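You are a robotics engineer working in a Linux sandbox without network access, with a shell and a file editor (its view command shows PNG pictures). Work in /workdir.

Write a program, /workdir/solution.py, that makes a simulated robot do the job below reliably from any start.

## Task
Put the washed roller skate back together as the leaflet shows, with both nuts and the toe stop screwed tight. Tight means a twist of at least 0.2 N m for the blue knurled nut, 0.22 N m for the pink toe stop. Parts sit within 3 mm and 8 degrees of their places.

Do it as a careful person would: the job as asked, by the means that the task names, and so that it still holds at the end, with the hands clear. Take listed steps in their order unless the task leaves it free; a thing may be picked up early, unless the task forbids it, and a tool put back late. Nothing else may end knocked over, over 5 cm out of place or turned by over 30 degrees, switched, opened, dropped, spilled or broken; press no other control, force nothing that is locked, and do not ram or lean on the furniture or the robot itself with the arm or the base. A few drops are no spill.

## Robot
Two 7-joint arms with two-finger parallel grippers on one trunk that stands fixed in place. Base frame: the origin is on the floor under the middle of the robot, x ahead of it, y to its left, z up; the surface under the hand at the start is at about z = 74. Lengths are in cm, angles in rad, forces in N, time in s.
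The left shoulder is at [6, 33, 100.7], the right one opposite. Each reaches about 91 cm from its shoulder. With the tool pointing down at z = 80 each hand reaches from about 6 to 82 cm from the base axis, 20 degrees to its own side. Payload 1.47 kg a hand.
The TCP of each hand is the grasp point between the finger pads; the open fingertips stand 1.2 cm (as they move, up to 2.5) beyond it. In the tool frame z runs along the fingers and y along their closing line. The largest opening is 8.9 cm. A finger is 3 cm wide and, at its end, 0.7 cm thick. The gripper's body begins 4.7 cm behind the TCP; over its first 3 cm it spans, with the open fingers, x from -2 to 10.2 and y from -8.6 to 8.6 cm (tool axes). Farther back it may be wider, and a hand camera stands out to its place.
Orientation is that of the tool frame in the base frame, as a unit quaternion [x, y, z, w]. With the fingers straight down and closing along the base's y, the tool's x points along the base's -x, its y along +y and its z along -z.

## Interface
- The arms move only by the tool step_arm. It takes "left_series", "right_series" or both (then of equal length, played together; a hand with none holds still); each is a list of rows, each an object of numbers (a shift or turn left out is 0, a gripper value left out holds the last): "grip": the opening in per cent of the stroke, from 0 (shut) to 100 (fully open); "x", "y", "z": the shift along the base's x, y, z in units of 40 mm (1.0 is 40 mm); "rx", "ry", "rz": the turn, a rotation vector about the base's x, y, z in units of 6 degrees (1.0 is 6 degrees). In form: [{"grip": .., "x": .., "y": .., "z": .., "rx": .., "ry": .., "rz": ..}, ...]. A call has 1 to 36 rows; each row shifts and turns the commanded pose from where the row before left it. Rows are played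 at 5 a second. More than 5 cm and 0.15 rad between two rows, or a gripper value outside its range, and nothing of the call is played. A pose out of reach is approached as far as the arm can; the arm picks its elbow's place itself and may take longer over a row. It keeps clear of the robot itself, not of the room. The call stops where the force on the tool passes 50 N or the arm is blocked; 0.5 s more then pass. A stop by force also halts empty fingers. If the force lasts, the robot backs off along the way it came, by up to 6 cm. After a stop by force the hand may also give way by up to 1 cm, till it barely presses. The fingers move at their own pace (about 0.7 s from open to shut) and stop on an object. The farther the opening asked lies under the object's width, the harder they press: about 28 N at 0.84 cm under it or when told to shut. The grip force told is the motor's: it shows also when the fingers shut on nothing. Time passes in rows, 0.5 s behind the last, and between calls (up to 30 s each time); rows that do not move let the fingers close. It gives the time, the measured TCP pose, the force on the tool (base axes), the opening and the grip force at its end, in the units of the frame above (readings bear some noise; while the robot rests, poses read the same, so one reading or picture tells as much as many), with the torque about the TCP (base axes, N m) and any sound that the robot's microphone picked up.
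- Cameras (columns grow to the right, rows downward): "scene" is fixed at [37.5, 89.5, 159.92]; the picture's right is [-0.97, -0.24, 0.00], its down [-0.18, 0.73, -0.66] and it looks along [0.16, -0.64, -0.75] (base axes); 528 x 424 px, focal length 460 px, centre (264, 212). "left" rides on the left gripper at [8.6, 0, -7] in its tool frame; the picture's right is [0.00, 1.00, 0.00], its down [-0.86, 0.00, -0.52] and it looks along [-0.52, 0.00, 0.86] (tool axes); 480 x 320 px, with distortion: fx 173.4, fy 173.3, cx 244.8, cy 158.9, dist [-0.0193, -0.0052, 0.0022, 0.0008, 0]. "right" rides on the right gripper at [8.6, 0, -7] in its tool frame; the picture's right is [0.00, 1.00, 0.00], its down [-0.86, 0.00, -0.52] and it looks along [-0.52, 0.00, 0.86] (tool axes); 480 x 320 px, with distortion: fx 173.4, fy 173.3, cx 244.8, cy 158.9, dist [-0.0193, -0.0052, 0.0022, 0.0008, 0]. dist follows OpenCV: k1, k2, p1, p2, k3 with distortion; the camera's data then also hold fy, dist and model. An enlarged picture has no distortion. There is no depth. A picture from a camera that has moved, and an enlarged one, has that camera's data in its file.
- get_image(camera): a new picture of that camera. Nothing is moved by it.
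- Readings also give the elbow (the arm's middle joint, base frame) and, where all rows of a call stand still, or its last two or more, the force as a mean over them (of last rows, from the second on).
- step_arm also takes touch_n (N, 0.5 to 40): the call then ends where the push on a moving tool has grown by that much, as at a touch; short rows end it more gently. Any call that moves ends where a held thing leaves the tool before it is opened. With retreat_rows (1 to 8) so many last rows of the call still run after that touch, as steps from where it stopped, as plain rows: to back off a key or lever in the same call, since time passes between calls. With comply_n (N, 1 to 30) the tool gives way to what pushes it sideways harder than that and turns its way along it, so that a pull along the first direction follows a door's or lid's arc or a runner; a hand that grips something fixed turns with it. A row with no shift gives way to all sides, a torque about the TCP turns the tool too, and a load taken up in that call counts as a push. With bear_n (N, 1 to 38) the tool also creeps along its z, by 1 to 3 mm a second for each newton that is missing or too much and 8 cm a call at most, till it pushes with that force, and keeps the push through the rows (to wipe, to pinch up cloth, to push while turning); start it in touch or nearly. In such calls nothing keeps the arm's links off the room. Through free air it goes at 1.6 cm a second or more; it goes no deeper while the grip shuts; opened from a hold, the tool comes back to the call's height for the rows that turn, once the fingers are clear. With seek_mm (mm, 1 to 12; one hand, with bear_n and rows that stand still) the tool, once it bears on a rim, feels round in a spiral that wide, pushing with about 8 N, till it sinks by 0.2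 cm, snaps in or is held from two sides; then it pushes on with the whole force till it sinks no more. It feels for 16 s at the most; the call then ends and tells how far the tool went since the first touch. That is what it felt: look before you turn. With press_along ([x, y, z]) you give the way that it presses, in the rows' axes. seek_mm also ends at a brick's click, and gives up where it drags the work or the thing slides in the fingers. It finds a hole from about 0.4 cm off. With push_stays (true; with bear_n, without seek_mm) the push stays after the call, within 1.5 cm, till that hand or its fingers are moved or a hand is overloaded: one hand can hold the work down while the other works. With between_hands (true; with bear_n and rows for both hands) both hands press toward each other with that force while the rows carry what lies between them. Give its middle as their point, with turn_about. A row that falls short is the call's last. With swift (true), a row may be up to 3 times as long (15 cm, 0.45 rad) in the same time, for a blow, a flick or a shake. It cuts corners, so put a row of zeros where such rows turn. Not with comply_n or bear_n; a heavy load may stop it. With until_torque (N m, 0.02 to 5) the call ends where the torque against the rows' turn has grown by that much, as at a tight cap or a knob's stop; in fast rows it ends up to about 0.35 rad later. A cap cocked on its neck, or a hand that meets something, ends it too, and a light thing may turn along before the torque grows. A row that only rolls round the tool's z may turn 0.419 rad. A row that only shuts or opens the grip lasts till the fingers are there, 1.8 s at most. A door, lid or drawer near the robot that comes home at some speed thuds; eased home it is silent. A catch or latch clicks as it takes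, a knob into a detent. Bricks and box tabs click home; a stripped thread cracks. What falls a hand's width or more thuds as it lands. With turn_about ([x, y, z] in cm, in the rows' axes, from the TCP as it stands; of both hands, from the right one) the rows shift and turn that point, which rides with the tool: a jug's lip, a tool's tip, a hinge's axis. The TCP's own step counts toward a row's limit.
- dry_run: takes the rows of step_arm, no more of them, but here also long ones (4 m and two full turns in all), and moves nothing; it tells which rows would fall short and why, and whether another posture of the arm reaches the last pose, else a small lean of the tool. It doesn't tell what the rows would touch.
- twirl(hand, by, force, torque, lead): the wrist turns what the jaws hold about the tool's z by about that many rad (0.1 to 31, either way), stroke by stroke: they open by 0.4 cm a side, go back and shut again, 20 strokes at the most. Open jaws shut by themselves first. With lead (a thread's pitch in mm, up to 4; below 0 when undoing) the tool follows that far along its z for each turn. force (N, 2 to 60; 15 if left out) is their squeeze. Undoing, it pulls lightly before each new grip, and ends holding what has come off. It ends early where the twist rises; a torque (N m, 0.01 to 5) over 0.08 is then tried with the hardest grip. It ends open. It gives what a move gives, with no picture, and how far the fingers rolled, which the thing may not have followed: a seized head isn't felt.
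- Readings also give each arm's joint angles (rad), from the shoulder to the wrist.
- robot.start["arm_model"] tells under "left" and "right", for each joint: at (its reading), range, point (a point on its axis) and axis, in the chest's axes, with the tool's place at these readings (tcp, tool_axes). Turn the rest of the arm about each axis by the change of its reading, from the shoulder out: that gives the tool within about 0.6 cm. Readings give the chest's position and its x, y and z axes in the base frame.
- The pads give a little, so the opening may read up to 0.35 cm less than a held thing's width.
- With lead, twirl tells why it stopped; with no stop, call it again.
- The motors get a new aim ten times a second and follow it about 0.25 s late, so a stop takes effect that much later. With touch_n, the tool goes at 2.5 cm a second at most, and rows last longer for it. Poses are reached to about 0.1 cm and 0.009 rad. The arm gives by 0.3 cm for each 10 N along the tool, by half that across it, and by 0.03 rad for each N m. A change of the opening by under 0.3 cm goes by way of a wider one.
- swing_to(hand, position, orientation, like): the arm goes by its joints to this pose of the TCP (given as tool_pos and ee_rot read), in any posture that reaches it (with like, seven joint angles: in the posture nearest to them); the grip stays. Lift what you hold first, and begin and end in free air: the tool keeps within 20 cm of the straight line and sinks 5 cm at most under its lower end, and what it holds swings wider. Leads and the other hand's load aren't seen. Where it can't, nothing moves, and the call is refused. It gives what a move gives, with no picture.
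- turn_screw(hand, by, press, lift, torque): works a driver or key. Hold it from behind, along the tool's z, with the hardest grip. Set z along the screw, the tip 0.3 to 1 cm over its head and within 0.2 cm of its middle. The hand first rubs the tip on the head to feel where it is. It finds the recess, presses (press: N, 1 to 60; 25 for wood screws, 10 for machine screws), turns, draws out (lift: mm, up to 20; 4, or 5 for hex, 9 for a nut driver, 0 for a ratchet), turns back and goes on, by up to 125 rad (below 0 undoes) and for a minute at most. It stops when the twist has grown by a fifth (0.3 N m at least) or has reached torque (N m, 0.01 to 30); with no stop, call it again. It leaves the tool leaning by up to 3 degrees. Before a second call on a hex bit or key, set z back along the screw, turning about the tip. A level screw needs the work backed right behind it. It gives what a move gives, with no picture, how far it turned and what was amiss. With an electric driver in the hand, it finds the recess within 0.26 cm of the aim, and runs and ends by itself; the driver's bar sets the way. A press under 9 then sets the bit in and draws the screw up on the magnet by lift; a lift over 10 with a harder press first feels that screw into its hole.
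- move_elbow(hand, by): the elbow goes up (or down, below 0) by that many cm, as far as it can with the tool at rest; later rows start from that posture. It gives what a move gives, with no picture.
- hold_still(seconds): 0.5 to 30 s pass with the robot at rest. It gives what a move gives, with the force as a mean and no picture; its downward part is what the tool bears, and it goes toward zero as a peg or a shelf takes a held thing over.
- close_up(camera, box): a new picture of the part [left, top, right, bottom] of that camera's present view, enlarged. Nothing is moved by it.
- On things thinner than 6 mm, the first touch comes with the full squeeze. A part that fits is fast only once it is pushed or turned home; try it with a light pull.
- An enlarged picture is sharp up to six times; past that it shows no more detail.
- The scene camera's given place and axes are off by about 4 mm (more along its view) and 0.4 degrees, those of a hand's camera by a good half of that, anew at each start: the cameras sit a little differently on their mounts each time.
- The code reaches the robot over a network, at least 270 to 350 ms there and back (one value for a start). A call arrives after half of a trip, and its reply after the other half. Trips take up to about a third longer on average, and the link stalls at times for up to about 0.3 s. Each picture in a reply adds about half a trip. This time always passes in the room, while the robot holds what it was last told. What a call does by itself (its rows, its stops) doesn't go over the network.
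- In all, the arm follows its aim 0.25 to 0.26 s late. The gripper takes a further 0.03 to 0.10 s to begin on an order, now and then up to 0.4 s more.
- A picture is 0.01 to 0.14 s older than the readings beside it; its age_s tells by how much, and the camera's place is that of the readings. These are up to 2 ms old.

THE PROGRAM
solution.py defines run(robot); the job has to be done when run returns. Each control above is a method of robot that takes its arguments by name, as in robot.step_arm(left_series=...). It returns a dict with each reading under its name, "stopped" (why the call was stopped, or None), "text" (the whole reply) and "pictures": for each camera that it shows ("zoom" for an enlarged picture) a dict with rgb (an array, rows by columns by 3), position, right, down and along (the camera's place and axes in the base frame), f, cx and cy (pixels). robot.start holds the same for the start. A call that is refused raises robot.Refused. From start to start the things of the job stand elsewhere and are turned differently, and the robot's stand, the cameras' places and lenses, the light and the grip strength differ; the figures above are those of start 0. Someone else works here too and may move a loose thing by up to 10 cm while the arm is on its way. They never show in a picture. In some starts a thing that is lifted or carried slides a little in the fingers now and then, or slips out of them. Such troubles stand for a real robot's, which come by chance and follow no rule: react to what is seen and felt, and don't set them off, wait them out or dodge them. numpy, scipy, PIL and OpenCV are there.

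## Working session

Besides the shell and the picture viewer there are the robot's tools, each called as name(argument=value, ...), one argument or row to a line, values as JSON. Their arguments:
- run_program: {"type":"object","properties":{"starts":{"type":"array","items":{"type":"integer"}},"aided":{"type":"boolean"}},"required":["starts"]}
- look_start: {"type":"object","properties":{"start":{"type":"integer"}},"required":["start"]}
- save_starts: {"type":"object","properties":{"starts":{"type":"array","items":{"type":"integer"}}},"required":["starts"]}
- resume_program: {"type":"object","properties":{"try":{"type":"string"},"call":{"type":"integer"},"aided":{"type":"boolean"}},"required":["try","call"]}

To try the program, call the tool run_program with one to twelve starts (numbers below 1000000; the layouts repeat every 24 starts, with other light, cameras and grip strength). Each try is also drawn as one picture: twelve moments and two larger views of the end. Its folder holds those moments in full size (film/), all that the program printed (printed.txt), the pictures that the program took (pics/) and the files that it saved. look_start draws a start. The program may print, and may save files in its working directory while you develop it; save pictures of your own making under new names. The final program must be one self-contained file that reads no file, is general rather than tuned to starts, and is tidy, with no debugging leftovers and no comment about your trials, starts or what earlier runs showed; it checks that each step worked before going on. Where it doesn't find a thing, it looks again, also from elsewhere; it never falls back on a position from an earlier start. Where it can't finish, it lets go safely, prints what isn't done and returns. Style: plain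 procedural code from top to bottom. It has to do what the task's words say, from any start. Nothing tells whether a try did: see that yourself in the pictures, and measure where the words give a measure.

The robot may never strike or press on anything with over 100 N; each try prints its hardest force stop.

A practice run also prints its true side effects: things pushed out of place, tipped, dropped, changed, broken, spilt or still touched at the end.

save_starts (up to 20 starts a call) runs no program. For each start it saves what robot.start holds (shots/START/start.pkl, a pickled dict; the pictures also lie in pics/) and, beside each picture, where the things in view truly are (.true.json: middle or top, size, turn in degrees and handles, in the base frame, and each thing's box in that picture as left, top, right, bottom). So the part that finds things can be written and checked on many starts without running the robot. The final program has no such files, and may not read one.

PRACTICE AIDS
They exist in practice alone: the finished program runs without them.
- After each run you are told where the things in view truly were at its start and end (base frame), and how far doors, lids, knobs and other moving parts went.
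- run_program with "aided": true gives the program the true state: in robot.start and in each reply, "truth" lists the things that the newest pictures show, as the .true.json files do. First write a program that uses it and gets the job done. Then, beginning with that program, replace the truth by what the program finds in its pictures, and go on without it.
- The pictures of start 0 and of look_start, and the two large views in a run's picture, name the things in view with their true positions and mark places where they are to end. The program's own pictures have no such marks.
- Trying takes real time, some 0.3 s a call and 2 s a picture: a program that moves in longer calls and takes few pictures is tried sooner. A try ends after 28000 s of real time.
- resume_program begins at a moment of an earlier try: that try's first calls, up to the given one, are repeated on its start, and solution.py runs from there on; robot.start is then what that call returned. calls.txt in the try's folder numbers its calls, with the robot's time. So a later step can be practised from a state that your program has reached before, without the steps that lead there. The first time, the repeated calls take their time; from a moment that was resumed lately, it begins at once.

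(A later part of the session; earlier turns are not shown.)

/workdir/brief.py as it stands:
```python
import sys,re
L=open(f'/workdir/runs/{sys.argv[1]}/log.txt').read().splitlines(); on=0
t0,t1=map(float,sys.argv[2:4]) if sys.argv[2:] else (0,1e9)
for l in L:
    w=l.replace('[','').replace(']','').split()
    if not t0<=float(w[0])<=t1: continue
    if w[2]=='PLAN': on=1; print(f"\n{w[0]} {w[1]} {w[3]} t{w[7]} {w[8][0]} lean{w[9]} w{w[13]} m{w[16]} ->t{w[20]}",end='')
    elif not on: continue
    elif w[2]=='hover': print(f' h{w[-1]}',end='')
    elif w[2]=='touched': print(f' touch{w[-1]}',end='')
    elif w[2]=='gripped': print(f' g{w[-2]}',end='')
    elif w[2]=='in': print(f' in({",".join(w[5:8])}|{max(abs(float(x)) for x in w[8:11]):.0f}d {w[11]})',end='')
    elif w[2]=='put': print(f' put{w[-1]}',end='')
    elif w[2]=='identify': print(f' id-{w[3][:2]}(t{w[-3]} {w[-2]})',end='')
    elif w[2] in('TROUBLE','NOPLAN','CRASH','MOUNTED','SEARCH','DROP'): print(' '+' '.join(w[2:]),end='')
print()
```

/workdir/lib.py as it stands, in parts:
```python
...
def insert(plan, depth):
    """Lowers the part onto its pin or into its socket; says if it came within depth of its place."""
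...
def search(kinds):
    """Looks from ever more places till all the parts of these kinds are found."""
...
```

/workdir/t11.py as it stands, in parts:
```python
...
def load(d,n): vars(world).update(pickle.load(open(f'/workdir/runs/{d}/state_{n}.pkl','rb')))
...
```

```bash
cd /workdir && cat > /tmp/g.py <<'E'
import re,sys
R=open('runs/026_start1/replies.txt').read().split('--- ')[1:]
def sh(r,h):
    g=lambda k:(re.search(k+r': (.*)',r) or [0,''])[1]
    print(g('clock'),r.split('\n')[0][:30],'|',r.split('\n')[1][:150] if not r.split('\n')[1].startswith('clock') else '',g(h+'_tool_pos'),g(h+'_contact_force'),g(h+'_gripper_width'))
for r in R:
    t=float(re.search(r'clock: (\S+)',r)[1])
    if 372<t<388 or 416<t<424: sh(r,'left')
    if 788<t<816: sh(r,'right')
    if '50 N' in r or 'force on the tool' in r: sh(r,'left'); sh(r,'right')
E
python3 /tmp/g.py; python3 - <<'E'
import sys; sys.path.insert(0,'/workdir')
from hooks import *
B=pickle.load(open('/workdir/bench.pkl','rb')); print(sorted((b['kind'],b['t']['tilt']) for b in B if b['t'].get('tilt',0)>10))
E
```

```text
348.2 step_arm {'touch_n': 4} |  [40.02, 12.36, 76.56] [-0.6, -0.7, 0.6] 2.57
348.2 step_arm {'touch_n': 4} |  [27.08, -55.19, 111.96] [-0.4, 0.4, 0.2] 8.87
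372.3 step_arm {} |  [38.28, 12.91, 105.81] [0.4, 0.2, -0.4] 3.89
373.6 swing_to {'hand': 'left', 'pos |  [38.27, 12.88, 105.86] [0.8, -0.4, 0.3] 3.89
376.7 step_arm {} |  [38.03, 13.01, 79.67] [0.3, -0.4, 0.2] 3.89
379.1 step_arm {'touch_n': 4} |  [39.29, 12.42, 78.44] [0.1, -0.4, -0.2] 3.89
381.6 step_arm {'touch_n': 4} |  [39.78, 12.27, 76.86] [1.3, 0.1, 1.2] 3.89
381.6 step_arm {'touch_n': 4} |  [39.78, 12.27, 76.86] [1.3, 0.1, 1.2] 3.89
381.6 step_arm {'touch_n': 4} |  [27.07, -55.2, 111.96] [0.3, -0.2, -0.8] 8.87
382.7 step_arm {} |  [39.77, 12.29, 76.94] [0.3, 0.6, -0.9] 3.89
384.6 step_arm {} |  [39.81, 12.24, 77.0] [0.9, -0.8, 1.0] 2.47
386.0 step_arm {} |  [39.6, 12.48, 77.6] [-0.1, 0.0, -0.3] 0.05
387.5 step_arm {} |  [39.62, 12.44, 77.62] [-0.6, -0.1, 0.3] 3.29
415.9 step_arm {'touch_n': 4} |  [39.91, 12.98, 76.88] [-0.6, 0.4, 0.9] 3.89
415.9 step_arm {'touch_n': 4} |  [27.07, -55.2, 111.96] [0.2, -0.3, -0.9] 8.87
417.1 step_arm {} |  [39.89, 13.03, 76.91] [-0.1, -0.3, -0.5] 3.89
419.0 step_arm {} |  [40.02, 13.0, 77.3] [0.2, -0.7, 0.4] 0.0
419.0 step_arm {} |  [40.02, 13.0, 77.3] [0.2, -0.7, 0.4] 0.0
419.0 step_arm {} |  [27.08, -55.2, 111.96] [0.0, -0.7, -0.3] 8.87
420.4 step_arm {} |  [40.02, 13.0, 77.3] [0.7, 0.9, 0.9] 3.89
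420.4 step_arm {} |  [40.02, 13.0, 77.3] [0.7, 0.9, 0.9] 3.89
420.4 step_arm {} |  [27.08, -55.2, 111.95] [-0.6, 0.0, 0.3] 8.87
421.9 step_arm {} |  [38.72, 14.01, 79.98] [-0.8, 0.1, -0.3] 3.89
421.9 step_arm {} |  [38.72, 14.01, 79.98] [-0.8, 0.1, -0.3] 3.89
421.9 step_arm {} |  [27.07, -55.19, 111.96] [-0.2, 0.9, 0.4] 8.87
427.2 step_arm {} |  [35.49, 11.47, 105.88] [0.3, -0.3, 0.1] 3.89
427.2 step_arm {} |  [27.08, -55.2, 111.95] [-0.3, 0.0, -0.4] 8.87
432.1 swing_to {'hand': 'left', 'pos |  [35.57, 11.44, 105.87] [-0.1, 0.2, 1.2] 3.89
432.1 swing_to {'hand': 'left', 'pos |  [27.08, -55.2, 111.96] [0.3, 0.4, -0.2] 8.87
433.3 step_arm {} |  [35.47, 11.06, 100.54] [1.0, -0.3, 0.9] 3.89
433.3 step_arm {} |  [27.08, -55.2, 111.96] [0.1, -0.6, 0.3] 8.87
434.7 step_arm {} |  [35.47, 11.1, 100.49] [-0.3, -0.3, 0.0] 8.9
434.7 step_arm {} |  [27.08, -55.2, 111.96] [0.0, -0.5, -0.2] 8.87
439.2 step_arm {} |  [45.11, 33.3, 105.7] [1.1, 1.0, 0.1] 8.9
439.2 step_arm {} |  [27.08, -55.2, 111.95] [0.6, 0.6, 0.1] 8.87
441.1 swing_to {'hand': 'left', 'pos |  [45.1, 33.31, 105.72] [0.0, 0.6, -0.5] 8.9
441.1 swing_to {'hand': 'left', 'pos |  [27.08, -55.2, 111.95] [0.5, -0.8, 1.1] 8.87
442.4 step_arm {} |  [44.88, 33.22, 100.26] [0.3, 0.0, -1.3] 8.9
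442.4 step_arm {} |  [27.07, -55.2, 111.96] [-0.3, -0.5, -0.3] 8.87
446.7 step_arm {} |  [44.87, 33.23, 100.27] [0.4, 0.1, 0.4] 3.81
446.7 step_arm {} |  [27.08, -55.2, 111.96] [-0.1, 0.2, 0.2] 8.87
450.3 step_arm {} |  [40.39, 11.55, 105.91] [0.0, -0.3, 0.2] 3.81
450.3 step_arm {} |  [27.08, -55.18, 111.96] [0.0, 0.0, 0.7] 8.87
452.2 swing_to {'hand': 'left', 'pos |  [40.39, 11.5, 105.96] [0.1, 0.0, -0.8] 3.81
452.2 swing_to {'hand': 'left', 'pos |  [27.08, -55.2, 111.95] [-0.3, -0.4, 0.4] 8.87
454.7 step_arm {} |  [40.38, 11.49, 80.3] [-1.0, -0.6, -0.3] 3.81
454.7 step_arm {} |  [27.07, -55.19, 111.96] [0.5, -0.5, -0.2] 8.87
457.2 step_arm {'touch_n': 4} |  [40.8, 12.03, 78.22] [0.0, 0.6, 0.3] 3.81
457.2 step_arm {'touch_n': 4} |  [27.08, -55.2, 111.96] [-0.1, 0.3, -0.5] 8.87
459.8 step_arm {'touch_n': 4} |  [40.79, 12.47, 76.8] [-0.8, 1.0, 0.5] 3.81
459.8 step_arm {'touch_n': 4} |  [27.08, -55.2, 111.96] [0.3, 0.6, -0.8] 8.87
460.8 step_arm {} |  [40.78, 12.42, 76.89] [-0.4, 0.1, 0.4] 3.81
460.8 step_arm {} |  [27.08, -55.2, 111.96] [-0.5, -0.4, -0.2] 8.87
462.6 step_arm {} |  [40.86, 12.27, 77.24] [-1.8, -0.2, 8.5] 0.0
462.6 step_arm {} |  [27.06, -55.2, 111.96] [0.5, 0.3, 1.3] 8.87
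464.5 step_arm {} |  [40.83, 12.29, 77.24] [-0.8, 0.5, -0.1] 3.88
464.5 step_arm {} |  [27.08, -55.2, 111.96] [0.2, -0.2, -0.1] 8.87
465.9 step_arm {} |  [40.18, 11.51, 79.85] [-0.8, 0.1, 0.3] 3.88
465.9 step_arm {} |  [27.09, -55.21, 111.95] [0.1, -0.1, -0.1] 8.87
469.5 step_arm {} |  [39.04, 17.91, 100.37] [-0.2, -0.1, -0.5] 3.88
469.5 step_arm {} |  [27.07, -55.18, 111.96] [-0.2, 0.7, -0.4] 8.87
470.9 step_arm {} |  [39.05, 17.87, 100.36] [-0.1, -0.7, 0.0] 8.83
470.9 step_arm {} |  [27.08, -55.2, 111.96] [0.4, -0.4, -0.3] 8.87
475.2 step_arm {} |  [23.46, 0.06, 105.65] [-0.3, -0.1, 0.3] 8.83
475.2 step_arm {} |  [27.07, -55.18, 111.96] [0.0, -0.5, -0.7] 8.87
477.0 swing_to {'hand': 'left', 'pos |  [23.45, 0.05, 105.61] [1.0, 0.1, -0.4] 8.83
477.0 swing_to {'hand': 'left', 'pos |  [27.07, -55.2, 111.96] [0.6, 0.0, -0.7] 8.87
478.2 step_arm {} |  [23.47, -0.07, 100.36] [0.0, -0.4, 0.2] 8.83
478.2 step_arm {} |  [27.08, -55.18, 111.96] [0.3, 0.9, -0.3] 8.87
483.1 step_arm {} |  [23.46, -0.07, 100.36] [0.0, -0.2, 0.2] 3.85
483.1 step_arm {} |  [27.08, -55.2, 111.96] [-0.1, -0.3, -0.1] 8.87
486.7 step_arm {} |  [40.45, 12.67, 105.71] [0.5, 0.0, -0.5] 3.85
486.7 step_arm {} |  [27.08, -55.21, 111.95] [-0.4, 0.1, -0.4] 8.87
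488.2 swing_to {'hand': 'left', 'pos |  [40.45, 12.65, 105.7] [0.4, -0.9, -0.2] 3.85
488.2 swing_to {'hand': 'left', 'pos |  [27.07, -55.2, 111.95] [-0.7, 0.0, 0.2] 8.87
490.7 step_arm {} |  [40.21, 12.65, 80.21] [0.0, -0.8, -0.8] 3.85
490.7 step_arm {} |  [27.08, -55.2, 111.96] [1.6, -0.1, -0.1] 8.87
493.3 step_arm {'touch_n': 4} |  [40.34, 12.65, 77.81] [-0.5, -0.1, 0.4] 3.85
493.3 step_arm {'touch_n': 4} |  [27.08, -55.19, 111.95] [-0.3, 0.0, -0.4] 8.87
495.9 step_arm {'touch_n': 4} |  [40.22, 12.73, 76.44] [0.3, 0.1, 0.1] 3.85
495.9 step_arm {'touch_n': 4} |  [27.08, -55.2, 111.96] [-0.3, 0.4, 0.2] 8.87
496.9 step_arm {} |  [40.23, 12.74, 76.54] [0.4, 0.0, -0.3] 3.85
496.9 step_arm {} |  [27.08, -55.2, 111.95] [-1.0, -0.3, 0.9] 8.87
498.7 step_arm {} |  [40.24, 12.74, 76.54] [-0.1, -1.2, -0.1] 2.6
498.7 step_arm {} |  [27.08, -55.2, 111.96] [-0.2, -0.4, -0.7] 8.87
500.5 step_arm {} |  [40.2, 12.78, 81.13] [-0.5, 0.5, 0.4] 2.6
500.5 step_arm {} |  [27.09, -55.2, 111.95] [0.5, 0.2, 0.1] 8.87
506.7 step_arm {} |  [64.02, 40.21, 79.59] [-1.4, 0.2, -1.0] 2.6
506.7 step_arm {} |  [27.07, -55.2, 111.96] [-0.6, 1.0, -0.2] 8.87
510.1 step_arm {'touch_n': 4} |  [64.17, 40.06, 76.54] [-0.5, -0.1, 1.2] 2.6
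510.1 step_arm {'touch_n': 4} |  [27.08, -55.2, 111.96] [0.2, 0.8, 0.9] 8.87
511.4 step_arm {} |  [64.15, 40.02, 76.56] [-0.2, 0.7, 0.3] 3.28
511.4 step_arm {} |  [27.08, -55.2, 111.96] [-0.8, -0.7, -0.5] 8.87
513.0 step_arm {} |  [64.24, 40.09, 80.53] [0.4, 0.8, 0.0] 3.28
513.0 step_arm {} |  [27.08, -55.19, 111.96] [0.3, 1.1, 1.2] 8.87
517.8 step_arm {} |  [64.23, 40.05, 80.56] [-1.3, -0.4, -0.4] 2.68
517.8 step_arm {} |  [27.08, -55.2, 111.96] [-0.6, 0.0, -0.2] 8.87
522.9 step_arm {} |  [46.13, 25.75, 105.55] [-0.2, 0.5, 0.2] 2.68
522.9 step_arm {} |  [27.08, -55.2, 111.95] [0.7, 0.0, 0.2] 8.87
524.0 swing_to {'hand': 'left', 'pos |  [46.13, 25.78, 105.55] [-0.2, -0.6, 0.1] 2.68
524.0 swing_to {'hand': 'left', 'pos |  [27.08, -55.2, 111.96] [0.2, 0.7, 0.3] 8.87
526.5 step_arm {} |  [46.08, 25.59, 79.67] [0.9, -0.4, 0.3] 2.68
526.5 step_arm {} |  [27.07, -55.2, 111.96] [0.4, -0.2, 0.5] 8.87
528.8 step_arm {'touch_n': 4} |  [47.12, 24.9, 78.1] [0.3, 0.5, -0.1] 2.68
528.8 step_arm {'touch_n': 4} |  [27.08, -55.19, 111.96] [-0.1, 1.2, 0.2] 8.87
531.0 step_arm {'touch_n': 4} |  [47.77, 24.82, 76.94] [0.6, -1.0, -0.9] 2.68
531.0 step_arm {'touch_n': 4} |  [27.08, -55.2, 111.96] [1.3, -0.5, 1.1] 8.87
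532.9 step_arm {} |  [47.77, 24.8, 76.93] [0.6, 0.2, -0.1] 1.42
532.9 step_arm {} |  [27.08, -55.2, 111.96] [0.3, 0.1, -0.2] 8.87
534.8 step_arm {} |  [45.77, 25.88, 80.53] [0.8, 0.3, -0.2] 1.42
534.8 step_arm {} |  [27.09, -55.2, 111.95] [-0.5, -0.7, 0.5] 8.87
540.8 step_arm {} |  [30.1, -4.59, 79.86] [0.2, 0.2, -0.8] 1.37
540.8 step_arm {} |  [27.08, -55.2, 111.95] [-0.4, 0.1, 0.3] 8.87
544.1 step_arm {'touch_n': 4} |  [30.06, -4.46, 76.87] [-0.3, 0.1, 0.9] 1.37
544.1 step_arm {'touch_n': 4} |  [27.08, -55.2, 111.96] [-0.4, 0.3, -0.4] 8.87
545.3 step_arm {} |  [30.03, -4.43, 76.85] [0.0, -0.3, 0.0] 2.01
545.3 step_arm {} |  [27.08, -55.2, 111.96] [-0.2, -0.9, -0.2] 8.87
547.0 step_arm {} |  [29.92, -4.31, 80.68] [-0.2, 0.1, 0.5] 2.01
547.0 step_arm {} |  [27.08, -55.2, 111.95] [0.6, 1.3, 0.1] 8.87
552.7 step_arm {} |  [26.98, 55.08, 112.05] [0.4, 0.1, -0.2] 2.01
552.7 step_arm {} |  [27.07, -55.2, 111.96] [-0.4, 0.8, -0.3] 8.87
556.4 swing_to {'hand': 'left', 'pos |  [26.95, 55.03, 112.08] [0.6, -0.1, 0.2] 2.01
556.4 swing_to {'hand': 'left', 'pos |  [27.08, -55.2, 111.96] [-0.1, -0.2, -0.2] 8.87
557.5 step_arm {} |  [27.03, 55.12, 111.89] [0.5, -1.2, -0.3] 2.01
557.5 step_arm {} |  [27.07, -55.2, 111.95] [-0.7, -1.2, -0.6] 8.87
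561.4 step_arm {} |  [26.99, 55.14, 111.9] [-0.3, -0.2, 0.1] 2.01
561.4 step_arm {} |  [26.86, -3.48, 105.93] [0.2, 0.6, 0.0] 8.87
564.2 swing_to {'hand': 'right', 'po |  [26.98, 55.15, 111.89] [-0.3, 0.7, 0.4] 2.01
564.2 swing_to {'hand': 'right', 'po |  [26.9, -3.51, 105.99] [0.3, -0.4, -0.4] 8.87
565.4 step_arm {} |  [26.98, 55.14, 111.9] [0.6, -0.4, -0.2] 2.01
565.4 step_arm {} |  [26.71, -3.86, 100.52] [0.2, 0.4, 0.6] 8.87
569.8 step_arm {} |  [26.98, 55.15, 111.89] [0.3, 0.1, 0.3] 2.01
569.8 step_arm {} |  [44.0, -20.78, 105.65] [0.2, 0.3, 0.2] 8.87
571.8 swing_to {'hand': 'right', 'po |  [26.99, 55.16, 111.9] [-0.3, 0.4, 0.3] 2.01
571.8 swing_to {'hand': 'right', 'po |  [44.06, -20.79, 105.68] [-0.8, 0.0, -0.5] 8.87
573.1 step_arm {} |  [26.98, 55.15, 111.9] [1.0, 0.4, -0.4] 2.01
573.1 step_arm {} |  [43.91, -20.97, 100.3] [0.0, 0.4, -0.6] 8.87
581.6 step_arm {} |  [26.99, 55.15, 111.9] [0.7, -0.3, -0.5] 2.01
581.6 step_arm {} |  [27.0, -55.08, 111.95] [-0.6, 0.0, 0.1] 8.87
586.8 step_arm {} |  [31.83, -3.2, 105.75] [-0.2, 0.1, -0.2] 2.01
586.8 step_arm {} |  [27.01, -55.08, 111.97] [0.6, -0.5, -0.7] 8.87
589.8 swing_to {'hand': 'left', 'pos |  [31.79, -3.17, 105.79] [0.2, -0.2, 0.5] 2.01
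589.8 swing_to {'hand': 'left', 'pos |  [27.0, -55.07, 111.97] [-0.6, -0.1, 0.3] 8.87
592.3 step_arm {} |  [31.55, -3.7, 80.29] [0.5, 1.3, 0.4] 2.01
592.3 step_arm {} |  [26.99, -55.07, 111.97] [-0.2, 1.3, 0.2] 8.87
593.5 step_arm {} |  [31.54, -3.66, 80.23] [-0.4, 0.4, -0.6] 3.17
593.5 step_arm {} |  [27.0, -55.07, 111.97] [-0.1, 0.5, -0.1] 8.87
596.1 step_arm {'touch_n': 4} |  [32.04, -3.7, 78.21] [-1.3, 0.3, 0.2] 3.17
596.1 step_arm {'touch_n': 4} |  [27.0, -55.07, 111.97] [-0.4, -0.5, 0.7] 8.87
598.3 step_arm {'touch_n': 4} |  [31.95, -3.91, 76.65] [-0.3, -0.6, -0.1] 3.17
598.3 step_arm {'touch_n': 4} |  [27.0, -55.07, 111.97] [0.1, 0.4, 0.1] 8.87
600.2 step_arm {} |  [31.95, -3.89, 76.66] [0.3, 0.4, 0.0] 1.93
600.2 step_arm {} |  [27.0, -55.07, 111.97] [-0.2, 0.6, -0.1] 8.87
602.1 step_arm {} |  [32.0, -3.89, 81.12] [-0.1, 0.6, 0.0] 1.93
602.1 step_arm {} |  [27.0, -55.07, 111.97] [-0.7, -0.2, 0.2] 8.87
604.0 step_arm {} |  [32.01, 2.01, 79.88] [-0.2, 0.3, 0.3] 1.93
604.0 step_arm {} |  [27.01, -55.06, 111.97] [-0.3, -0.3, -0.5] 8.87
607.1 step_arm {'touch_n': 4} |  [31.88, 2.2, 76.67] [-0.8, 0.1, 0.1] 1.93
607.1 step_arm {'touch_n': 4} |  [27.0, -55.07, 111.97] [0.0, -0.7, 1.1] 8.87
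608.4 step_arm {} |  [31.81, 2.11, 76.67] [0.4, -0.1, 0.2] 2.68
608.4 step_arm {} |  [27.0, -55.07, 111.97] [-0.1, 0.3, 0.6] 8.87
610.0 step_arm {} |  [31.77, 2.09, 80.76] [0.8, -0.2, 0.1] 2.68
610.0 step_arm {} |  [27.0, -55.07, 111.97] [-0.2, 1.0, -1.0] 8.87
612.3 step_arm {} |  [32.49, 7.91, 100.46] [1.2, 0.8, -0.7] 2.68
612.3 step_arm {} |  [27.0, -55.08, 111.96] [-0.1, -0.3, -0.3] 8.87
613.8 step_arm {} |  [32.5, 7.88, 100.47] [-0.2, 1.0, -0.4] 8.86
613.8 step_arm {} |  [27.0, -55.07, 111.97] [0.3, -0.4, -0.1] 8.87
618.2 step_arm {} |  [11.0, -2.46, 105.46] [-0.9, -0.5, 0.2] 8.86
618.2 step_arm {} |  [27.01, -55.08, 111.97] [0.1, 0.0, 1.0] 8.87
620.0 swing_to {'hand': 'left', 'pos |  [11.01, -2.49, 105.5] [0.1, 0.0, -0.4] 8.86
620.0 swing_to {'hand': 'left', 'pos |  [26.99, -55.08, 111.96] [0.3, 0.0, 0.1] 8.87
621.3 step_arm {} |  [10.93, -2.57, 100.34] [0.2, 0.0, -0.1] 8.86
621.3 step_arm {} |  [27.0, -55.07, 111.97] [0.0, 0.1, 0.1] 8.87
633.6 step_arm {} |  [27.13, 55.27, 111.6] [-0.2, -0.6, 0.9] 8.86
633.6 step_arm {} |  [27.0, -55.08, 111.97] [-0.4, -0.4, -0.8] 8.87
636.8 swing_to {'hand': 'left', 'pos |  [27.12, 55.33, 111.54] [0.1, -0.1, 0.0] 8.86
636.8 swing_to {'hand': 'left', 'pos |  [27.01, -55.07, 111.97] [0.3, -0.4, -0.9] 8.87
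638.0 step_arm {} |  [26.9, 54.93, 112.01] [0.3, 0.6, -0.4] 8.86
638.0 step_arm {} |  [27.0, -55.07, 111.97] [-0.2, -0.7, 0.2] 8.87
639.9 step_arm {} |  [26.91, 54.92, 111.99] [0.1, -0.9, 0.2] 8.86
639.9 step_arm {} |  [27.0, -55.07, 111.97] [0.2, 0.3, -0.1] 2.71
644.2 step_arm {} |  [26.9, 54.92, 112.0] [-0.5, 0.2, 0.2] 8.86
644.2 step_arm {} |  [33.05, 2.35, 105.62] [0.0, -0.4, 0.3] 2.71
646.3 swing_to {'hand': 'right', 'po |  [26.88, 54.94, 111.97] [0.3, 0.0, -0.5] 8.86
646.3 swing_to {'hand': 'right', 'po |  [33.09, 2.37, 105.66] [-0.3, -0.3, 0.1] 2.71
649.0 step_arm {} |  [26.88, 54.94, 111.98] [-1.3, 0.1, 0.6] 8.86
649.0 step_arm {} |  [33.29, 2.21, 80.22] [0.4, -0.3, -0.7] 2.71
651.5 step_arm {'touch_n': 4} |  [26.89, 54.94, 111.98] [-0.7, -0.5, -0.9] 8.86
651.5 step_arm {'touch_n': 4} |  [32.12, 2.56, 78.26] [0.1, -0.1, 0.0] 2.71
653.7 step_arm {'touch_n': 4} |  [26.89, 54.94, 111.98] [0.7, -0.3, -0.1] 8.86
653.7 step_arm {'touch_n': 4} |  [31.81, 2.36, 76.96] [-0.4, 0.1, 0.2] 2.71
655.4 step_arm {} |  [26.89, 54.94, 111.98] [-0.4, 0.2, 0.4] 8.86
655.4 step_arm {} |  [31.82, 2.36, 76.99] [0.2, -0.6, 0.2] 1.4
658.0 step_arm {} |  [26.89, 54.94, 111.98] [0.2, 0.4, 0.5] 8.86
658.0 step_arm {} |  [32.87, 2.33, 81.27] [0.5, -0.4, 0.3] 1.4
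660.5 step_arm {} |  [26.89, 54.98, 111.98] [-0.6, 1.0, 1.0] 8.86
660.5 step_arm {} |  [31.91, -4.12, 79.83] [-0.9, 0.7, 0.7] 1.4
663.9 step_arm {'touch_n': 4} |  [26.89, 54.97, 111.98] [0.1, -0.2, 0.9] 8.86
663.9 step_arm {'touch_n': 4} |  [32.03, -4.0, 76.98] [0.1, -0.3, 0.0] 1.4
665.1 step_arm {} |  [26.89, 54.97, 111.98] [0.3, -0.5, -0.4] 8.86
665.1 step_arm {} |  [32.02, -4.01, 76.97] [0.1, 0.0, 0.3] 2.09
666.8 step_arm {} |  [26.89, 54.97, 111.98] [0.1, -0.5, 0.0] 8.86
666.8 step_arm {} |  [32.02, -4.0, 80.98] [-0.3, 0.0, 0.1] 2.09
669.5 step_arm {} |  [26.9, 54.98, 111.98] [0.6, 0.1, 0.2] 8.86
669.5 step_arm {} |  [32.58, -9.52, 100.24] [0.5, -0.2, 1.0] 2.09
671.1 step_arm {} |  [26.89, 54.97, 111.98] [-0.7, -0.5, 0.0] 8.86
671.1 step_arm {} |  [32.58, -9.5, 100.22] [0.5, -0.3, 0.5] 8.87
675.4 step_arm {} |  [26.89, 54.96, 111.98] [0.2, -0.8, 0.3] 8.86
675.4 step_arm {} |  [11.32, 0.97, 105.92] [-0.6, 0.0, 1.4] 8.87
677.2 swing_to {'hand': 'right', 'po |  [26.89, 54.98, 111.97] [1.1, 0.2, -0.9] 8.86
677.2 swing_to {'hand': 'right', 'po |  [11.3, 1.0, 105.93] [-0.7, 0.3, -0.1] 8.87
678.5 step_arm {} |  [26.89, 54.97, 111.98] [0.5, 0.4, -0.4] 8.86
678.5 step_arm {} |  [11.26, 1.01, 100.43] [0.5, 0.1, -0.3] 8.87
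687.9 step_arm {} |  [26.89, 54.98, 111.98] [0.0, 0.8, 0.0] 8.86
< truncated lines 215-556 >
...81.27] [-0.3, -0.2, -0.3] 3.79
1202.7 step_arm {} |  [26.89, 55.08, 111.94] [-0.1, -0.3, 1.1] 8.91
1202.7 step_arm {} |  [42.54, 7.57, 80.02] [-0.6, -0.2, -0.3] 3.79
1205.9 step_arm {'touch_n': 4} |  [26.9, 55.07, 111.94] [0.5, 0.2, 0.5] 8.91
1205.9 step_arm {'touch_n': 4} |  [42.5, 7.36, 77.1] [0.4, 0.4, 0.4] 3.79
1207.2 step_arm {} |  [26.9, 55.08, 111.94] [-1.0, -1.0, 0.5] 8.91
1207.2 step_arm {} |  [42.5, 7.36, 77.1] [0.2, 0.4, -0.9] 4.49
1208.8 step_arm {} |  [26.9, 55.08, 111.94] [0.3, 0.6, -0.5] 8.91
1208.8 step_arm {} |  [42.51, 7.35, 81.16] [-0.3, -0.6, 0.3] 4.49
1215.5 step_arm {} |  [26.91, 55.08, 111.94] [-1.1, 0.1, 0.9] 8.91
1215.5 step_arm {} |  [27.2, -55.03, 111.92] [0.7, 0.0, -0.9] 4.49
1217.5 swing_to {'hand': 'right', 'po |  [26.9, 55.08, 111.94] [-0.1, -0.2, 1.1] 8.91
1217.5 swing_to {'hand': 'right', 'po |  [27.17, -55.02, 111.96] [0.0, 0.1, -0.5] 4.49
1218.6 step_arm {} |  [26.9, 55.07, 111.94] [-0.5, 0.0, -0.7] 8.91
1218.6 step_arm {} |  [26.99, -54.97, 111.98] [0.6, 0.0, -0.4] 4.49
1222.2 step_arm {} |  [41.69, 12.73, 105.85] [-0.1, -0.3, -0.7] 8.91
1222.2 step_arm {} |  [27.02, -54.98, 111.97] [0.2, 0.0, 0.5] 4.49
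1224.0 swing_to {'hand': 'left', 'pos |  [41.71, 12.7, 105.82] [-0.8, 0.2, -1.0] 8.91
1224.0 swing_to {'hand': 'left', 'pos |  [27.03, -54.97, 111.99] [-0.6, 0.0, -0.2] 4.49
1225.2 step_arm {} |  [41.74, 13.02, 100.2] [0.0, 0.8, 0.7] 8.91
1225.2 step_arm {} |  [27.02, -54.97, 111.99] [0.2, -0.1, 0.5] 4.49
1229.8 step_arm {} |  [24.49, -4.32, 105.98] [-0.2, 0.1, 0.1] 8.91
1229.8 step_arm {} |  [27.02, -54.96, 111.99] [0.1, -0.6, -0.1] 4.49
1231.7 swing_to {'hand': 'left', 'pos |  [24.48, -4.31, 105.97] [1.0, -0.4, 0.9] 8.91
1231.7 swing_to {'hand': 'left', 'pos |  [27.01, -54.98, 111.99] [-0.4, 0.1, -0.7] 4.49
1233.0 step_arm {} |  [24.72, -4.24, 100.29] [-0.5, 0.1, 0.8] 8.91
1233.0 step_arm {} |  [27.02, -54.97, 111.99] [-0.4, 0.9, -0.4] 4.49
1242.0 step_arm {} |  [24.72, -4.14, 100.3] [0.0, -0.4, 0.8] 4.99
1242.0 step_arm {} |  [27.03, -54.97, 111.99] [0.9, 0.7, 0.1] 4.49
1247.4 step_arm {} |  [39.7, 10.27, 105.78] [0.3, 0.4, 0.4] 4.99
1247.4 step_arm {} |  [27.02, -54.96, 111.99] [-0.2, 0.1, -0.2] 4.49
1248.6 swing_to {'hand': 'left', 'pos |  [39.7, 10.27, 105.8] [-0.7, -0.1, -0.4] 4.99
1248.6 swing_to {'hand': 'left', 'pos |  [27.02, -54.97, 111.99] [1.2, -0.1, -0.7] 4.49
1251.2 step_arm {} |  [39.78, 10.25, 79.64] [0.2, 0.7, -0.7] 4.99
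1251.2 step_arm {} |  [27.01, -54.98, 111.97] [0.3, 0.1, 0.8] 4.49
1253.5 step_arm {'touch_n': 4} |  [40.25, 9.58, 78.37] [0.2, 0.0, -0.5] 4.99
1253.5 step_arm {'touch_n': 4} |  [27.02, -54.97, 111.99] [-0.2, -0.3, -0.1] 4.49
1255.9 step_arm {'touch_n': 4} |  [40.72, 8.97, 76.89] [-0.6, 0.3, 0.7] 4.99
1255.9 step_arm {'touch_n': 4} |  [27.03, -54.97, 111.99] [1.4, 0.0, -0.1] 4.49
1258.1 step_arm {} |  [40.72, 8.97, 76.92] [-0.9, -1.1, 0.9] 3.77
1258.1 step_arm {} |  [27.02, -54.97, 111.99] [0.6, 0.3, 0.1] 4.49
1259.9 step_arm {} |  [39.36, 10.35, 80.8] [0.1, -0.2, -0.7] 3.77
1259.9 step_arm {} |  [27.04, -54.97, 111.99] [0.1, -1.3, -0.1] 4.49
1266.1 step_arm {} |  [31.24, -15.06, 105.94] [-0.3, 0.4, 1.0] 3.77
1266.1 step_arm {} |  [27.02, -54.97, 111.99] [0.2, -0.2, -0.5] 4.49
1268.7 swing_to {'hand': 'left', 'pos |  [31.24, -15.12, 105.93] [0.1, -0.3, -1.2] 3.77
1268.7 swing_to {'hand': 'left', 'pos |  [27.02, -54.97, 111.98] [-1.2, 0.1, 0.7] 4.49
1271.1 step_arm {} |  [31.28, -15.01, 79.78] [-0.1, 0.1, 0.0] 3.77
1271.1 step_arm {} |  [27.02, -54.97, 111.99] [-0.8, 0.4, -0.1] 4.49
1274.3 step_arm {'touch_n': 4} |  [31.08, -15.13, 77.27] [0.3, 0.2, 1.0] 3.77
1274.3 step_arm {'touch_n': 4} |  [27.02, -54.97, 111.99] [-0.2, 0.2, -0.1] 4.49
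1275.5 step_arm {} |  [31.01, -15.1, 77.3] [0.3, 0.6, -0.7] 4.45
1275.5 step_arm {} |  [27.02, -54.97, 111.99] [-0.4, 0.1, 0.0] 4.49
1277.1 step_arm {} |  [31.08, -15.08, 81.43] [-0.4, 0.1, -0.2] 4.45
1277.1 step_arm {} |  [27.03, -54.97, 111.99] [-0.9, 0.3, 0.4] 4.49
1280.3 step_arm {} |  [31.1, -15.13, 81.45] [-0.6, -0.1, -0.7] 4.24
1280.3 step_arm {} |  [27.02, -54.97, 111.99] [1.5, -0.6, -1.1] 4.49
1286.0 step_arm {} |  [52.83, 38.83, 105.59] [0.8, 0.2, -0.8] 4.24
1286.0 step_arm {} |  [27.06, -54.92, 111.99] [0.0, 0.1, 0.9] 4.49
1287.8 swing_to {'hand': 'left', 'pos |  [52.85, 38.78, 105.63] [0.4, -0.8, -0.4] 4.24
1287.8 swing_to {'hand': 'left', 'pos |  [27.04, -54.95, 111.99] [-0.1, -0.5, 1.2] 4.49
1290.1 step_arm {} |  [52.68, 38.88, 83.13] [-0.7, -0.3, 0.0] 4.24
1290.1 step_arm {} |  [27.03, -54.96, 111.99] [1.2, -0.6, -0.3] 4.49
1292.9 step_arm {'touch_n': 4} |  [51.86, 37.86, 81.61] [-0.1, -0.2, -0.2] 4.24
1292.9 step_arm {'touch_n': 4} |  [27.04, -54.95, 111.99] [0.1, 0.1, 1.0] 4.49
1295.1 step_arm {'touch_n': 4} |  [51.19, 37.2, 80.31] [-0.2, 0.8, -0.6] 4.24
1295.1 step_arm {'touch_n': 4} |  [27.04, -54.95, 111.99] [-0.6, 0.3, -0.2] 4.49
1297.0 step_arm {} |  [51.19, 37.23, 80.35] [0.4, 0.3, 0.5] 3.02
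1297.0 step_arm {} |  [27.03, -54.95, 111.99] [0.0, 0.5, -0.1] 4.49
1298.8 step_arm {} |  [52.76, 38.63, 84.11] [0.1, 0.8, -2.3] 3.02
1298.8 step_arm {} |  [27.04, -54.94, 111.99] [0.1, 0.2, 0.3] 4.49
1304.7 step_arm {} |  [55.19, 32.9, 81.63] [-0.4, -0.5, -2.7] 3.02
1304.7 step_arm {} |  [27.03, -54.95, 111.99] [-0.5, -0.6, -0.4] 4.49
1308.3 step_arm {'touch_n': 4} |  [55.22, 32.55, 78.51] [-0.3, 0.0, -2.0] 3.02
1308.3 step_arm {'touch_n': 4} |  [27.04, -54.95, 111.99] [-0.4, 0.3, -0.2] 4.49
1309.7 step_arm {} |  [55.21, 32.6, 78.51] [0.7, -0.7, -0.1] 3.79
1309.7 step_arm {} |  [27.03, -54.95, 111.99] [0.1, -0.1, -0.9] 4.49
1311.4 step_arm {} |  [55.14, 32.69, 82.3] [-0.1, -0.2, -0.5] 3.79
1311.4 step_arm {} |  [27.04, -54.95, 111.98] [-0.9, -0.2, -0.5] 4.49
1313.7 step_arm {} |  [54.27, 41.31, 100.28] [-1.1, -0.4, -0.3] 3.79
1313.7 step_arm {} |  [27.05, -54.95, 111.98] [0.3, 0.5, 0.0] 4.49
1315.1 step_arm {} |  [54.35, 41.36, 100.36] [0.8, 0.1, -0.4] 8.89
1315.1 step_arm {} |  [27.03, -54.95, 111.99] [-0.2, -0.1, -0.1] 4.49
1320.4 step_arm {} |  [53.96, 17.78, 105.83] [0.5, -0.5, 0.6] 8.89
1320.4 step_arm {} |  [27.03, -54.96, 111.98] [-0.3, -0.1, 0.5] 4.49
1322.2 swing_to {'hand': 'left', 'pos |  [53.92, 17.77, 105.81] [0.3, 0.2, -0.2] 8.89
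1322.2 swing_to {'hand': 'left', 'pos |  [27.03, -54.95, 111.99] [0.2, -0.4, 0.1] 4.49
1323.5 step_arm {} |  [54.16, 17.49, 100.35] [0.1, -1.1, 0.1] 8.89
1323.5 step_arm {} |  [27.03, -54.95, 111.99] [0.4, 0.0, -0.4] 4.49
1332.7 step_arm {} |  [54.16, 17.53, 100.36] [0.6, 0.2, -0.6] 4.23
1332.7 step_arm {} |  [27.03, -54.95, 111.99] [-0.2, 0.3, 0.3] 4.49
1334.7 step_arm {} |  [52.11, 32.38, 105.65] [-0.1, 0.1, -1.2] 4.23
1334.7 step_arm {} |  [27.05, -54.94, 111.99] [0.6, -0.4, 0.1] 4.49
1336.7 swing_to {'hand': 'left', 'pos |  [52.09, 32.38, 105.66] [-1.0, -0.2, -1.0] 4.23
1336.7 swing_to {'hand': 'left', 'pos |  [27.03, -54.95, 111.99] [0.2, 0.5, 0.5] 4.49
1339.2 step_arm {} |  [52.32, 32.45, 80.9] [-0.1, 0.0, 0.3] 4.23
1339.2 step_arm {} |  [27.03, -54.95, 111.99] [1.3, 0.2, 0.3] 4.49
1341.8 step_arm {'touch_n': 4} |  [54.02, 32.55, 79.2] [-0.1, -0.5, 0.1] 4.23
1341.8 step_arm {'touch_n': 4} |  [27.03, -54.96, 111.99] [-0.2, -0.8, -0.3] 4.49
1344.0 step_arm {'touch_n': 4} |  [55.33, 32.42, 78.44] [-0.2, -0.1, 0.4] 4.23
1344.0 step_arm {'touch_n': 4} |  [27.03, -54.95, 111.99] [0.1, -0.6, 0.6] 4.49
1345.8 step_arm {} |  [55.31, 32.46, 78.46] [0.0, 0.6, 1.2] 2.98
1345.8 step_arm {} |  [27.03, -54.95, 111.99] [0.4, 0.2, 0.7] 4.49
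1347.7 step_arm {} |  [52.27, 32.49, 81.41] [-0.2, 0.0, -3.3] 2.98
1347.7 step_arm {} |  [27.04, -54.95, 111.99] [-0.8, 0.2, -0.4] 4.49
1353.2 step_arm {} |  [59.74, 32.69, 82.76] [-0.4, -0.2, -2.9] 2.98
1353.2 step_arm {} |  [27.04, -54.95, 111.99] [-0.5, 0.0, -0.5] 4.49
1356.5 step_arm {'touch_n': 4} |  [59.42, 32.87, 79.95] [0.2, 1.3, -1.5] 2.98
1356.5 step_arm {'touch_n': 4} |  [27.04, -54.95, 111.99] [0.3, -0.2, -0.6] 4.49
1357.8 step_arm {} |  [59.43, 32.85, 79.97] [0.3, -0.4, 0.1] 3.64
1357.8 step_arm {} |  [27.03, -54.95, 111.99] [-0.6, 0.1, 0.0] 4.49
1359.4 step_arm {} |  [59.41, 32.82, 84.03] [0.0, 0.3, -0.7] 3.64
1359.4 step_arm {} |  [27.03, -54.95, 111.99] [0.8, 0.0, 1.1] 4.49
1362.4 step_arm {} |  [53.95, 41.83, 100.29] [-0.2, 0.5, 0.8] 3.64
1362.4 step_arm {} |  [27.03, -54.95, 111.99] [-0.1, -0.4, 0.4] 4.49
1363.9 step_arm {} |  [53.98, 41.8, 100.28] [-0.3, -0.5, 0.5] 8.87
1363.9 step_arm {} |  [27.03, -54.95, 111.99] [-0.5, -0.1, 0.9] 4.49
1368.5 step_arm {} |  [54.28, 17.79, 105.96] [-0.6, -0.7, 0.4] 8.87
1368.5 step_arm {} |  [27.03, -54.94, 111.99] [0.5, -0.5, 0.2] 4.49
1370.1 swing_to {'hand': 'left', 'pos |  [54.29, 17.71, 105.99] [0.0, 0.2, 0.2] 8.87
1370.1 swing_to {'hand': 'left', 'pos |  [27.04, -54.95, 111.98] [0.5, -0.2, 0.3] 4.49
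1371.4 step_arm {} |  [54.01, 17.72, 100.4] [-0.3, -0.2, -0.3] 8.87
1371.4 step_arm {} |  [27.03, -54.95, 111.99] [-0.3, 0.3, -0.6] 4.49
1376.3 step_arm {} |  [53.98, 17.76, 100.37] [0.5, 0.6, -0.1] 6.69
1376.3 step_arm {} |  [27.03, -54.95, 111.99] [1.0, 0.2, 0.0] 4.49
1381.7 step_arm {} |  [59.19, 43.7, 80.97] [-0.1, -0.4, 0.0] 6.69
1381.7 step_arm {} |  [27.03, -54.95, 111.99] [-0.6, 0.2, 0.6] 4.49
1384.1 step_arm {'touch_n': 4} |  [58.75, 43.67, 79.23] [0.5, 0.3, -0.1] 6.69
1384.1 step_arm {'touch_n': 4} |  [27.03, -54.95, 111.99] [-0.2, -0.2, 0.1] 4.49
1386.4 step_arm {'touch_n': 4} |  [57.96, 43.42, 77.78] [0.3, 0.6, -0.3] 6.69
1386.4 step_arm {'touch_n': 4} |  [27.03, -54.95, 111.99] [0.5, 0.2, 0.0] 4.49
1388.7 step_arm {} |  [57.97, 43.43, 77.8] [0.4, 0.2, -0.1] 5.48
1388.7 step_arm {} |  [27.03, -54.95, 111.99] [0.6, 0.1, -0.5] 4.49
1390.5 step_arm {} |  [59.23, 43.5, 81.95] [0.5, 0.4, -2.7] 5.48
1390.5 step_arm {} |  [27.04, -54.95, 111.99] [0.7, 0.0, 0.6] 4.49
1395.1 step_arm {} |  [63.12, 38.01, 80.99] [0.1, 0.5, -3.0] 5.48
1395.1 step_arm {} |  [27.04, -54.95, 111.99] [-1.0, -0.3, -0.4] 4.49
1398.5 step_arm {'touch_n': 4} |  [63.19, 37.78, 78.26] [-0.2, 0.7, -2.9] 5.48
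1398.5 step_arm {'touch_n': 4} |  [27.04, -54.95, 111.99] [0.4, 0.1, -0.2] 4.49
1399.7 step_arm {} |  [63.19, 37.84, 78.29] [0.0, -0.1, 0.1] 6.18
1399.7 step_arm {} |  [27.03, -54.95, 111.99] [0.0, 0.1, -1.3] 4.49
1401.4 step_arm {} |  [63.21, 37.57, 82.12] [-0.4, -0.6, -0.3] 6.18
1401.4 step_arm {} |  [27.04, -54.95, 111.99] [-0.6, 0.3, 0.3] 4.49
1404.5 step_arm {} |  [54.19, 33.92, 100.69] [0.0, 0.6, -0.4] 6.18
1404.5 step_arm {} |  [27.04, -54.94, 111.99] [0.3, 0.0, 0.3] 4.49
1405.7 step_arm {} |  [54.27, 33.87, 100.68] [-0.3, 0.2, -0.3] 8.89
1405.7 step_arm {} |  [27.03, -54.95, 111.99] [0.3, 0.9, -0.4] 4.49
1410.1 step_arm {} |  [46.73, 56.17, 105.61] [0.0, -0.4, 0.7] 8.89
1410.1 step_arm {} |  [27.04, -54.96, 111.98] [-0.5, 0.4, -0.2] 4.49
1412.8 swing_to {'hand': 'left', 'pos |  [46.77, 56.16, 105.6] [-0.1, -0.6, 0.2] 8.89
1412.8 swing_to {'hand': 'left', 'pos |  [27.04, -54.96, 111.99] [-0.2, 0.4, 0.2] 4.49
1414.1 step_arm {} |  [46.75, 56.27, 100.43] [0.4, -0.3, 0.0] 8.89
1414.1 step_arm {} |  [27.03, -54.96, 111.98] [-0.4, -0.4, 0.1] 4.49
1422.3 step_arm {} |  [46.73, 56.26, 100.4] [0.2, -0.4, -0.2] 4.24
1422.3 step_arm {} |  [27.03, -54.95, 111.99] [-0.8, -0.7, 1.4] 4.49
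1426.0 step_arm {} |  [63.3, 37.32, 83.68] [-0.1, 0.0, -0.2] 4.18
1426.0 step_arm {} |  [27.03, -54.96, 111.98] [0.0, 0.5, 0.0] 4.49
1428.3 step_arm {'touch_n': 4} |  [63.56, 37.45, 81.98] [0.5, 0.3, -0.2] 4.18
1428.3 step_arm {'touch_n': 4} |  [27.03, -54.96, 111.99] [0.4, 0.0, -0.4] 4.49
1430.8 step_arm {'touch_n': 4} |  [63.45, 37.85, 80.36] [0.4, 0.2, -0.3] 4.18
1430.8 step_arm {'touch_n': 4} |  [27.03, -54.95, 111.99] [0.7, 0.0, -0.1] 4.49
1432.7 step_arm {} |  [63.47, 37.85, 80.31] [-0.7, 0.0, -0.3] 3.01
1432.7 step_arm {} |  [27.03, -54.95, 111.99] [0.6, -0.7, 0.4] 4.49
1434.7 step_arm {} |  [63.46, 37.5, 84.85] [0.3, -0.3, -3.1] 3.01
1434.7 step_arm {} |  [27.04, -54.95, 111.99] [-0.1, -0.4, -0.1] 4.49
1440.6 step_arm {} |  [56.61, 43.4, 83.28] [-0.2, -0.2, -2.6] 3.01
1440.6 step_arm {} |  [27.04, -54.95, 111.99] [0.2, 0.3, -0.6] 4.49
1443.8 step_arm {'touch_n': 4} |  [56.56, 43.1, 80.66] [-0.4, -1.5, -1.6] 3.01
1443.8 step_arm {'touch_n': 4} |  [27.04, -54.95, 111.99] [-0.1, -0.1, -0.6] 4.49
1445.0 step_arm {} |  [56.51, 43.19, 80.68] [0.4, 0.4, 0.1] 3.65
1445.0 step_arm {} |  [27.03, -54.95, 111.99] [0.0, -0.3, -0.3] 4.49
1446.7 step_arm {} |  [56.55, 43.15, 84.77] [0.2, 0.2, -0.3] 3.65
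1446.7 step_arm {} |  [27.04, -54.95, 111.99] [0.4, -0.8, 0.2] 4.49
1449.1 step_arm {} |  [53.95, 33.68, 100.28] [-0.1, 0.0, 0.1] 3.65
1449.1 step_arm {} |  [27.04, -54.94, 111.99] [0.6, -0.4, 0.4] 4.49
1450.5 step_arm {} |  [53.98, 33.72, 100.32] [0.7, -0.2, -0.8] 8.87
1450.5 step_arm {} |  [27.03, -54.95, 111.99] [0.1, 0.2, -0.4] 4.49
1454.9 step_arm {} |  [46.88, 56.02, 105.8] [0.8, 0.1, -0.4] 8.87
1454.9 step_arm {} |  [27.04, -54.95, 111.98] [-0.7, -0.1, -0.1] 4.49
1456.5 swing_to {'hand': 'left', 'pos |  [46.92, 56.0, 105.8] [0.0, -0.7, 1.3] 8.87
1456.5 swing_to {'hand': 'left', 'pos |  [27.04, -54.95, 111.99] [0.1, -0.1, 1.1] 4.49
1457.8 step_arm {} |  [46.85, 56.23, 100.2] [0.3, -0.7, 0.0] 8.87
1457.8 step_arm {} |  [27.03, -54.96, 111.98] [0.5, 0.9, 0.6] 4.49
1462.2 step_arm {} |  [26.45, 55.08, 111.96] [-0.8, -0.2, -0.1] 8.87
1462.2 step_arm {} |  [27.05, -54.95, 111.99] [0.5, -0.3, 0.0] 4.49
1466.6 step_arm {} |  [26.49, 55.06, 112.0] [0.0, -0.7, 0.7] 8.87
1466.6 step_arm {} |  [31.62, -11.67, 105.78] [-0.3, 0.7, -0.4] 4.49
1469.1 swing_to {'hand': 'right', 'po |  [26.49, 55.05, 112.0] [0.0, -0.3, -0.6] 8.87
1469.1 swing_to {'hand': 'right', 'po |  [31.6, -11.64, 105.8] [0.1, 0.3, -0.2] 4.49
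1470.3 step_arm {} |  [26.48, 55.05, 112.0] [0.2, 0.1, -0.2] 8.87
1470.3 step_arm {} |  [31.61, -11.62, 100.7] [-1.2, 0.1, 0.3] 4.49
1471.8 step_arm {} |  [26.49, 55.06, 112.0] [0.1, 0.3, -0.5] 8.87
1471.8 step_arm {} |  [31.64, -11.65, 100.72] [0.8, 0.2, -0.1] 8.87
1477.4 step_arm {} |  [26.49, 55.05, 112.0] [0.0, 0.1, -0.4] 8.87
1477.4 step_arm {} |  [10.18, -1.03, 105.77] [0.1, -0.5, -0.1] 8.87
1480.2 swing_to {'hand': 'right', 'po |  [26.5, 55.05, 112.0] [-0.3, 1.0, -0.9] 8.87
1480.2 swing_to {'hand': 'right', 'po |  [10.19, -1.02, 105.82] [-0.1, 0.0, -0.6] 8.87
1481.4 step_arm {} |  [26.49, 55.06, 112.0] [-0.1, 0.2, -0.4] 8.87
1481.4 step_arm {} |  [10.3, -1.24, 100.32] [-0.5, -0.5, 0.2] 8.87
[('barrel', 30), ('barrel', 33), ('barrel', 33), ('barrel', 34), ('barrel', 34), ('barrel', 90), ('barrel', 90), ('barrel', 90), ('barrel', 180), ('cone', 44), ('cone', 44), ('cone', 50), ('cone', 51), ('cone', 51), ('cone', 105), ('cone', 105), ('cone', 105), ('cone', 180), ('cone', 180), ('cup', 90), ('cup', 90), ('cup', 90), ('cup', 90), ('cup', 90), ('cup', 90), ('nut', 51), ('nut', 51), ('nut', 53), ('nut', 53), ('nut', 90), ('nut', 90), ('nut', 90), ('nut', 90), ('nut', 90), ('nut', 90), ('nut', 90), ('stop', 85), ('stop', 85), ('stop', 85), ('stop', 85), ('stop', 169), ('stop', 180), ('washer', 24), ('washer', 90), ('washer', 180), ('washer', 180), ('washer', 180), ('washer', 180)]
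```

```bash
cd /workdir
grep -h -i "stopped\|out of reach\|short" runs/026_start1/replies.txt | sed 's/[0-9.]\+/N/g' | cut -c1-200 | sort | uniq -c | sort -rn | head -8; python3 - <<'E'
import re
R=open('/workdir/runs/026_start1/replies.txt').read().split('--- ')[1:]
for r in R:
    g=lambda k:(re.search(k+r': (.*)',r) or [0,''])[1]
    t=float(g('clock'))
    if 800<t<816: print(t,r[:9],g('right_tool_pos'),g('right_joint angles'))
    if 1022<t<1038: print(t,r[:9],g('left_tool_pos'),g('left_contact_force'),g('left_gripper_width'),g('stopped')[:60])
E
grep -A3 "^788 " runs/026_start1/log.txt | tail -4 | cut -c1-200
```

```text
     15 stopped in row N (left hand): the force on the tool changed by as much as was asked; the commanded pose now lies on the row's line, as far along as the tool got
      7 stopped in row N (right hand): the force on the tool changed by as much as was asked; the commanded pose now lies on the row's line, as far along as the tool got
      1 stopped in row N (left hand): the held thing left the tool; the commanded pose is now the measured one
      1 stopped in row N (left hand): the force on the tool passed its limit at N N (the readings are from after the stop); the commanded pose is now the measured one
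      1 right hand out of reach, approached as far as the arm can: row N (row N: the arm would meet the other arm; short by N cm and N rad)
      1 left hand out of reach, approached as far as the arm can: row N (row N: joint N, N at its end (N is at the shoulder); short by N cm and N rad)
802.3 swing_to  [27.01, -54.97, 111.92] [-0.784, -0.565, -0.016, 2.119, -0.01, 1.592, 0.009]
803.4 step_arm  [27.01, -54.98, 111.91] [-0.784, -0.565, -0.016, 2.119, -0.01, 1.592, 0.009]
809.3 step_arm  [34.86, 13.97, 106.05] [-0.885, -0.77, 1.801, 1.538, -0.129, 1.349, 1.562]
813.0 swing_to  [34.91, 13.98, 106.01] [1.518, 0.37, -0.206, 1.491, -0.759, 1.574, 1.948]
814.7 step_arm  [34.66, 14.03, 93.9] [1.491, 0.469, -0.185, 1.67, -0.77, 1.374, 2.138]
1024.4 swing_to  [27.41, -5.97, 105.96] [0.1, -0.3, -0.9] 2.46 
1026.9 step_arm  [27.9, -5.72, 79.65] [-1.0, 0.2, 0.6] 2.46 
1028.1 step_arm  [27.91, -5.69, 79.63] [-0.5, -1.0, 0.3] 3.75 
1031.2 step_arm  [28.38, -5.91, 77.99] [-0.2, 1.0, 0.3] 3.75 
1033.4 step_arm  [29.26, -5.98, 77.09] [-0.3, 0.8, 0.8] 3.75 
1035.1 step_arm  [29.06, -6.3, 77.5] [-3.6, -1.4, 7.3] 0.0 
1037.0 step_arm  [29.06, -6.28, 77.52] [0.4, 0.1, -0.1] 3.81 
788 #153 PLAN cone [38.32 11.9 74.55] 180 right -50 [-.90 .00 2.49] 2.48 1.30 3.50 3.31 [32 -8 75.3] 80
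802 #153 unwind left True [.02 -.00 -.02 .00 -.01 -.00 .01]
813 #153 unwind right True [-.03 -.00 .03 .00 -.01 .00 .01]
815 #153 TROUBLE the arm fell short of its goal
```

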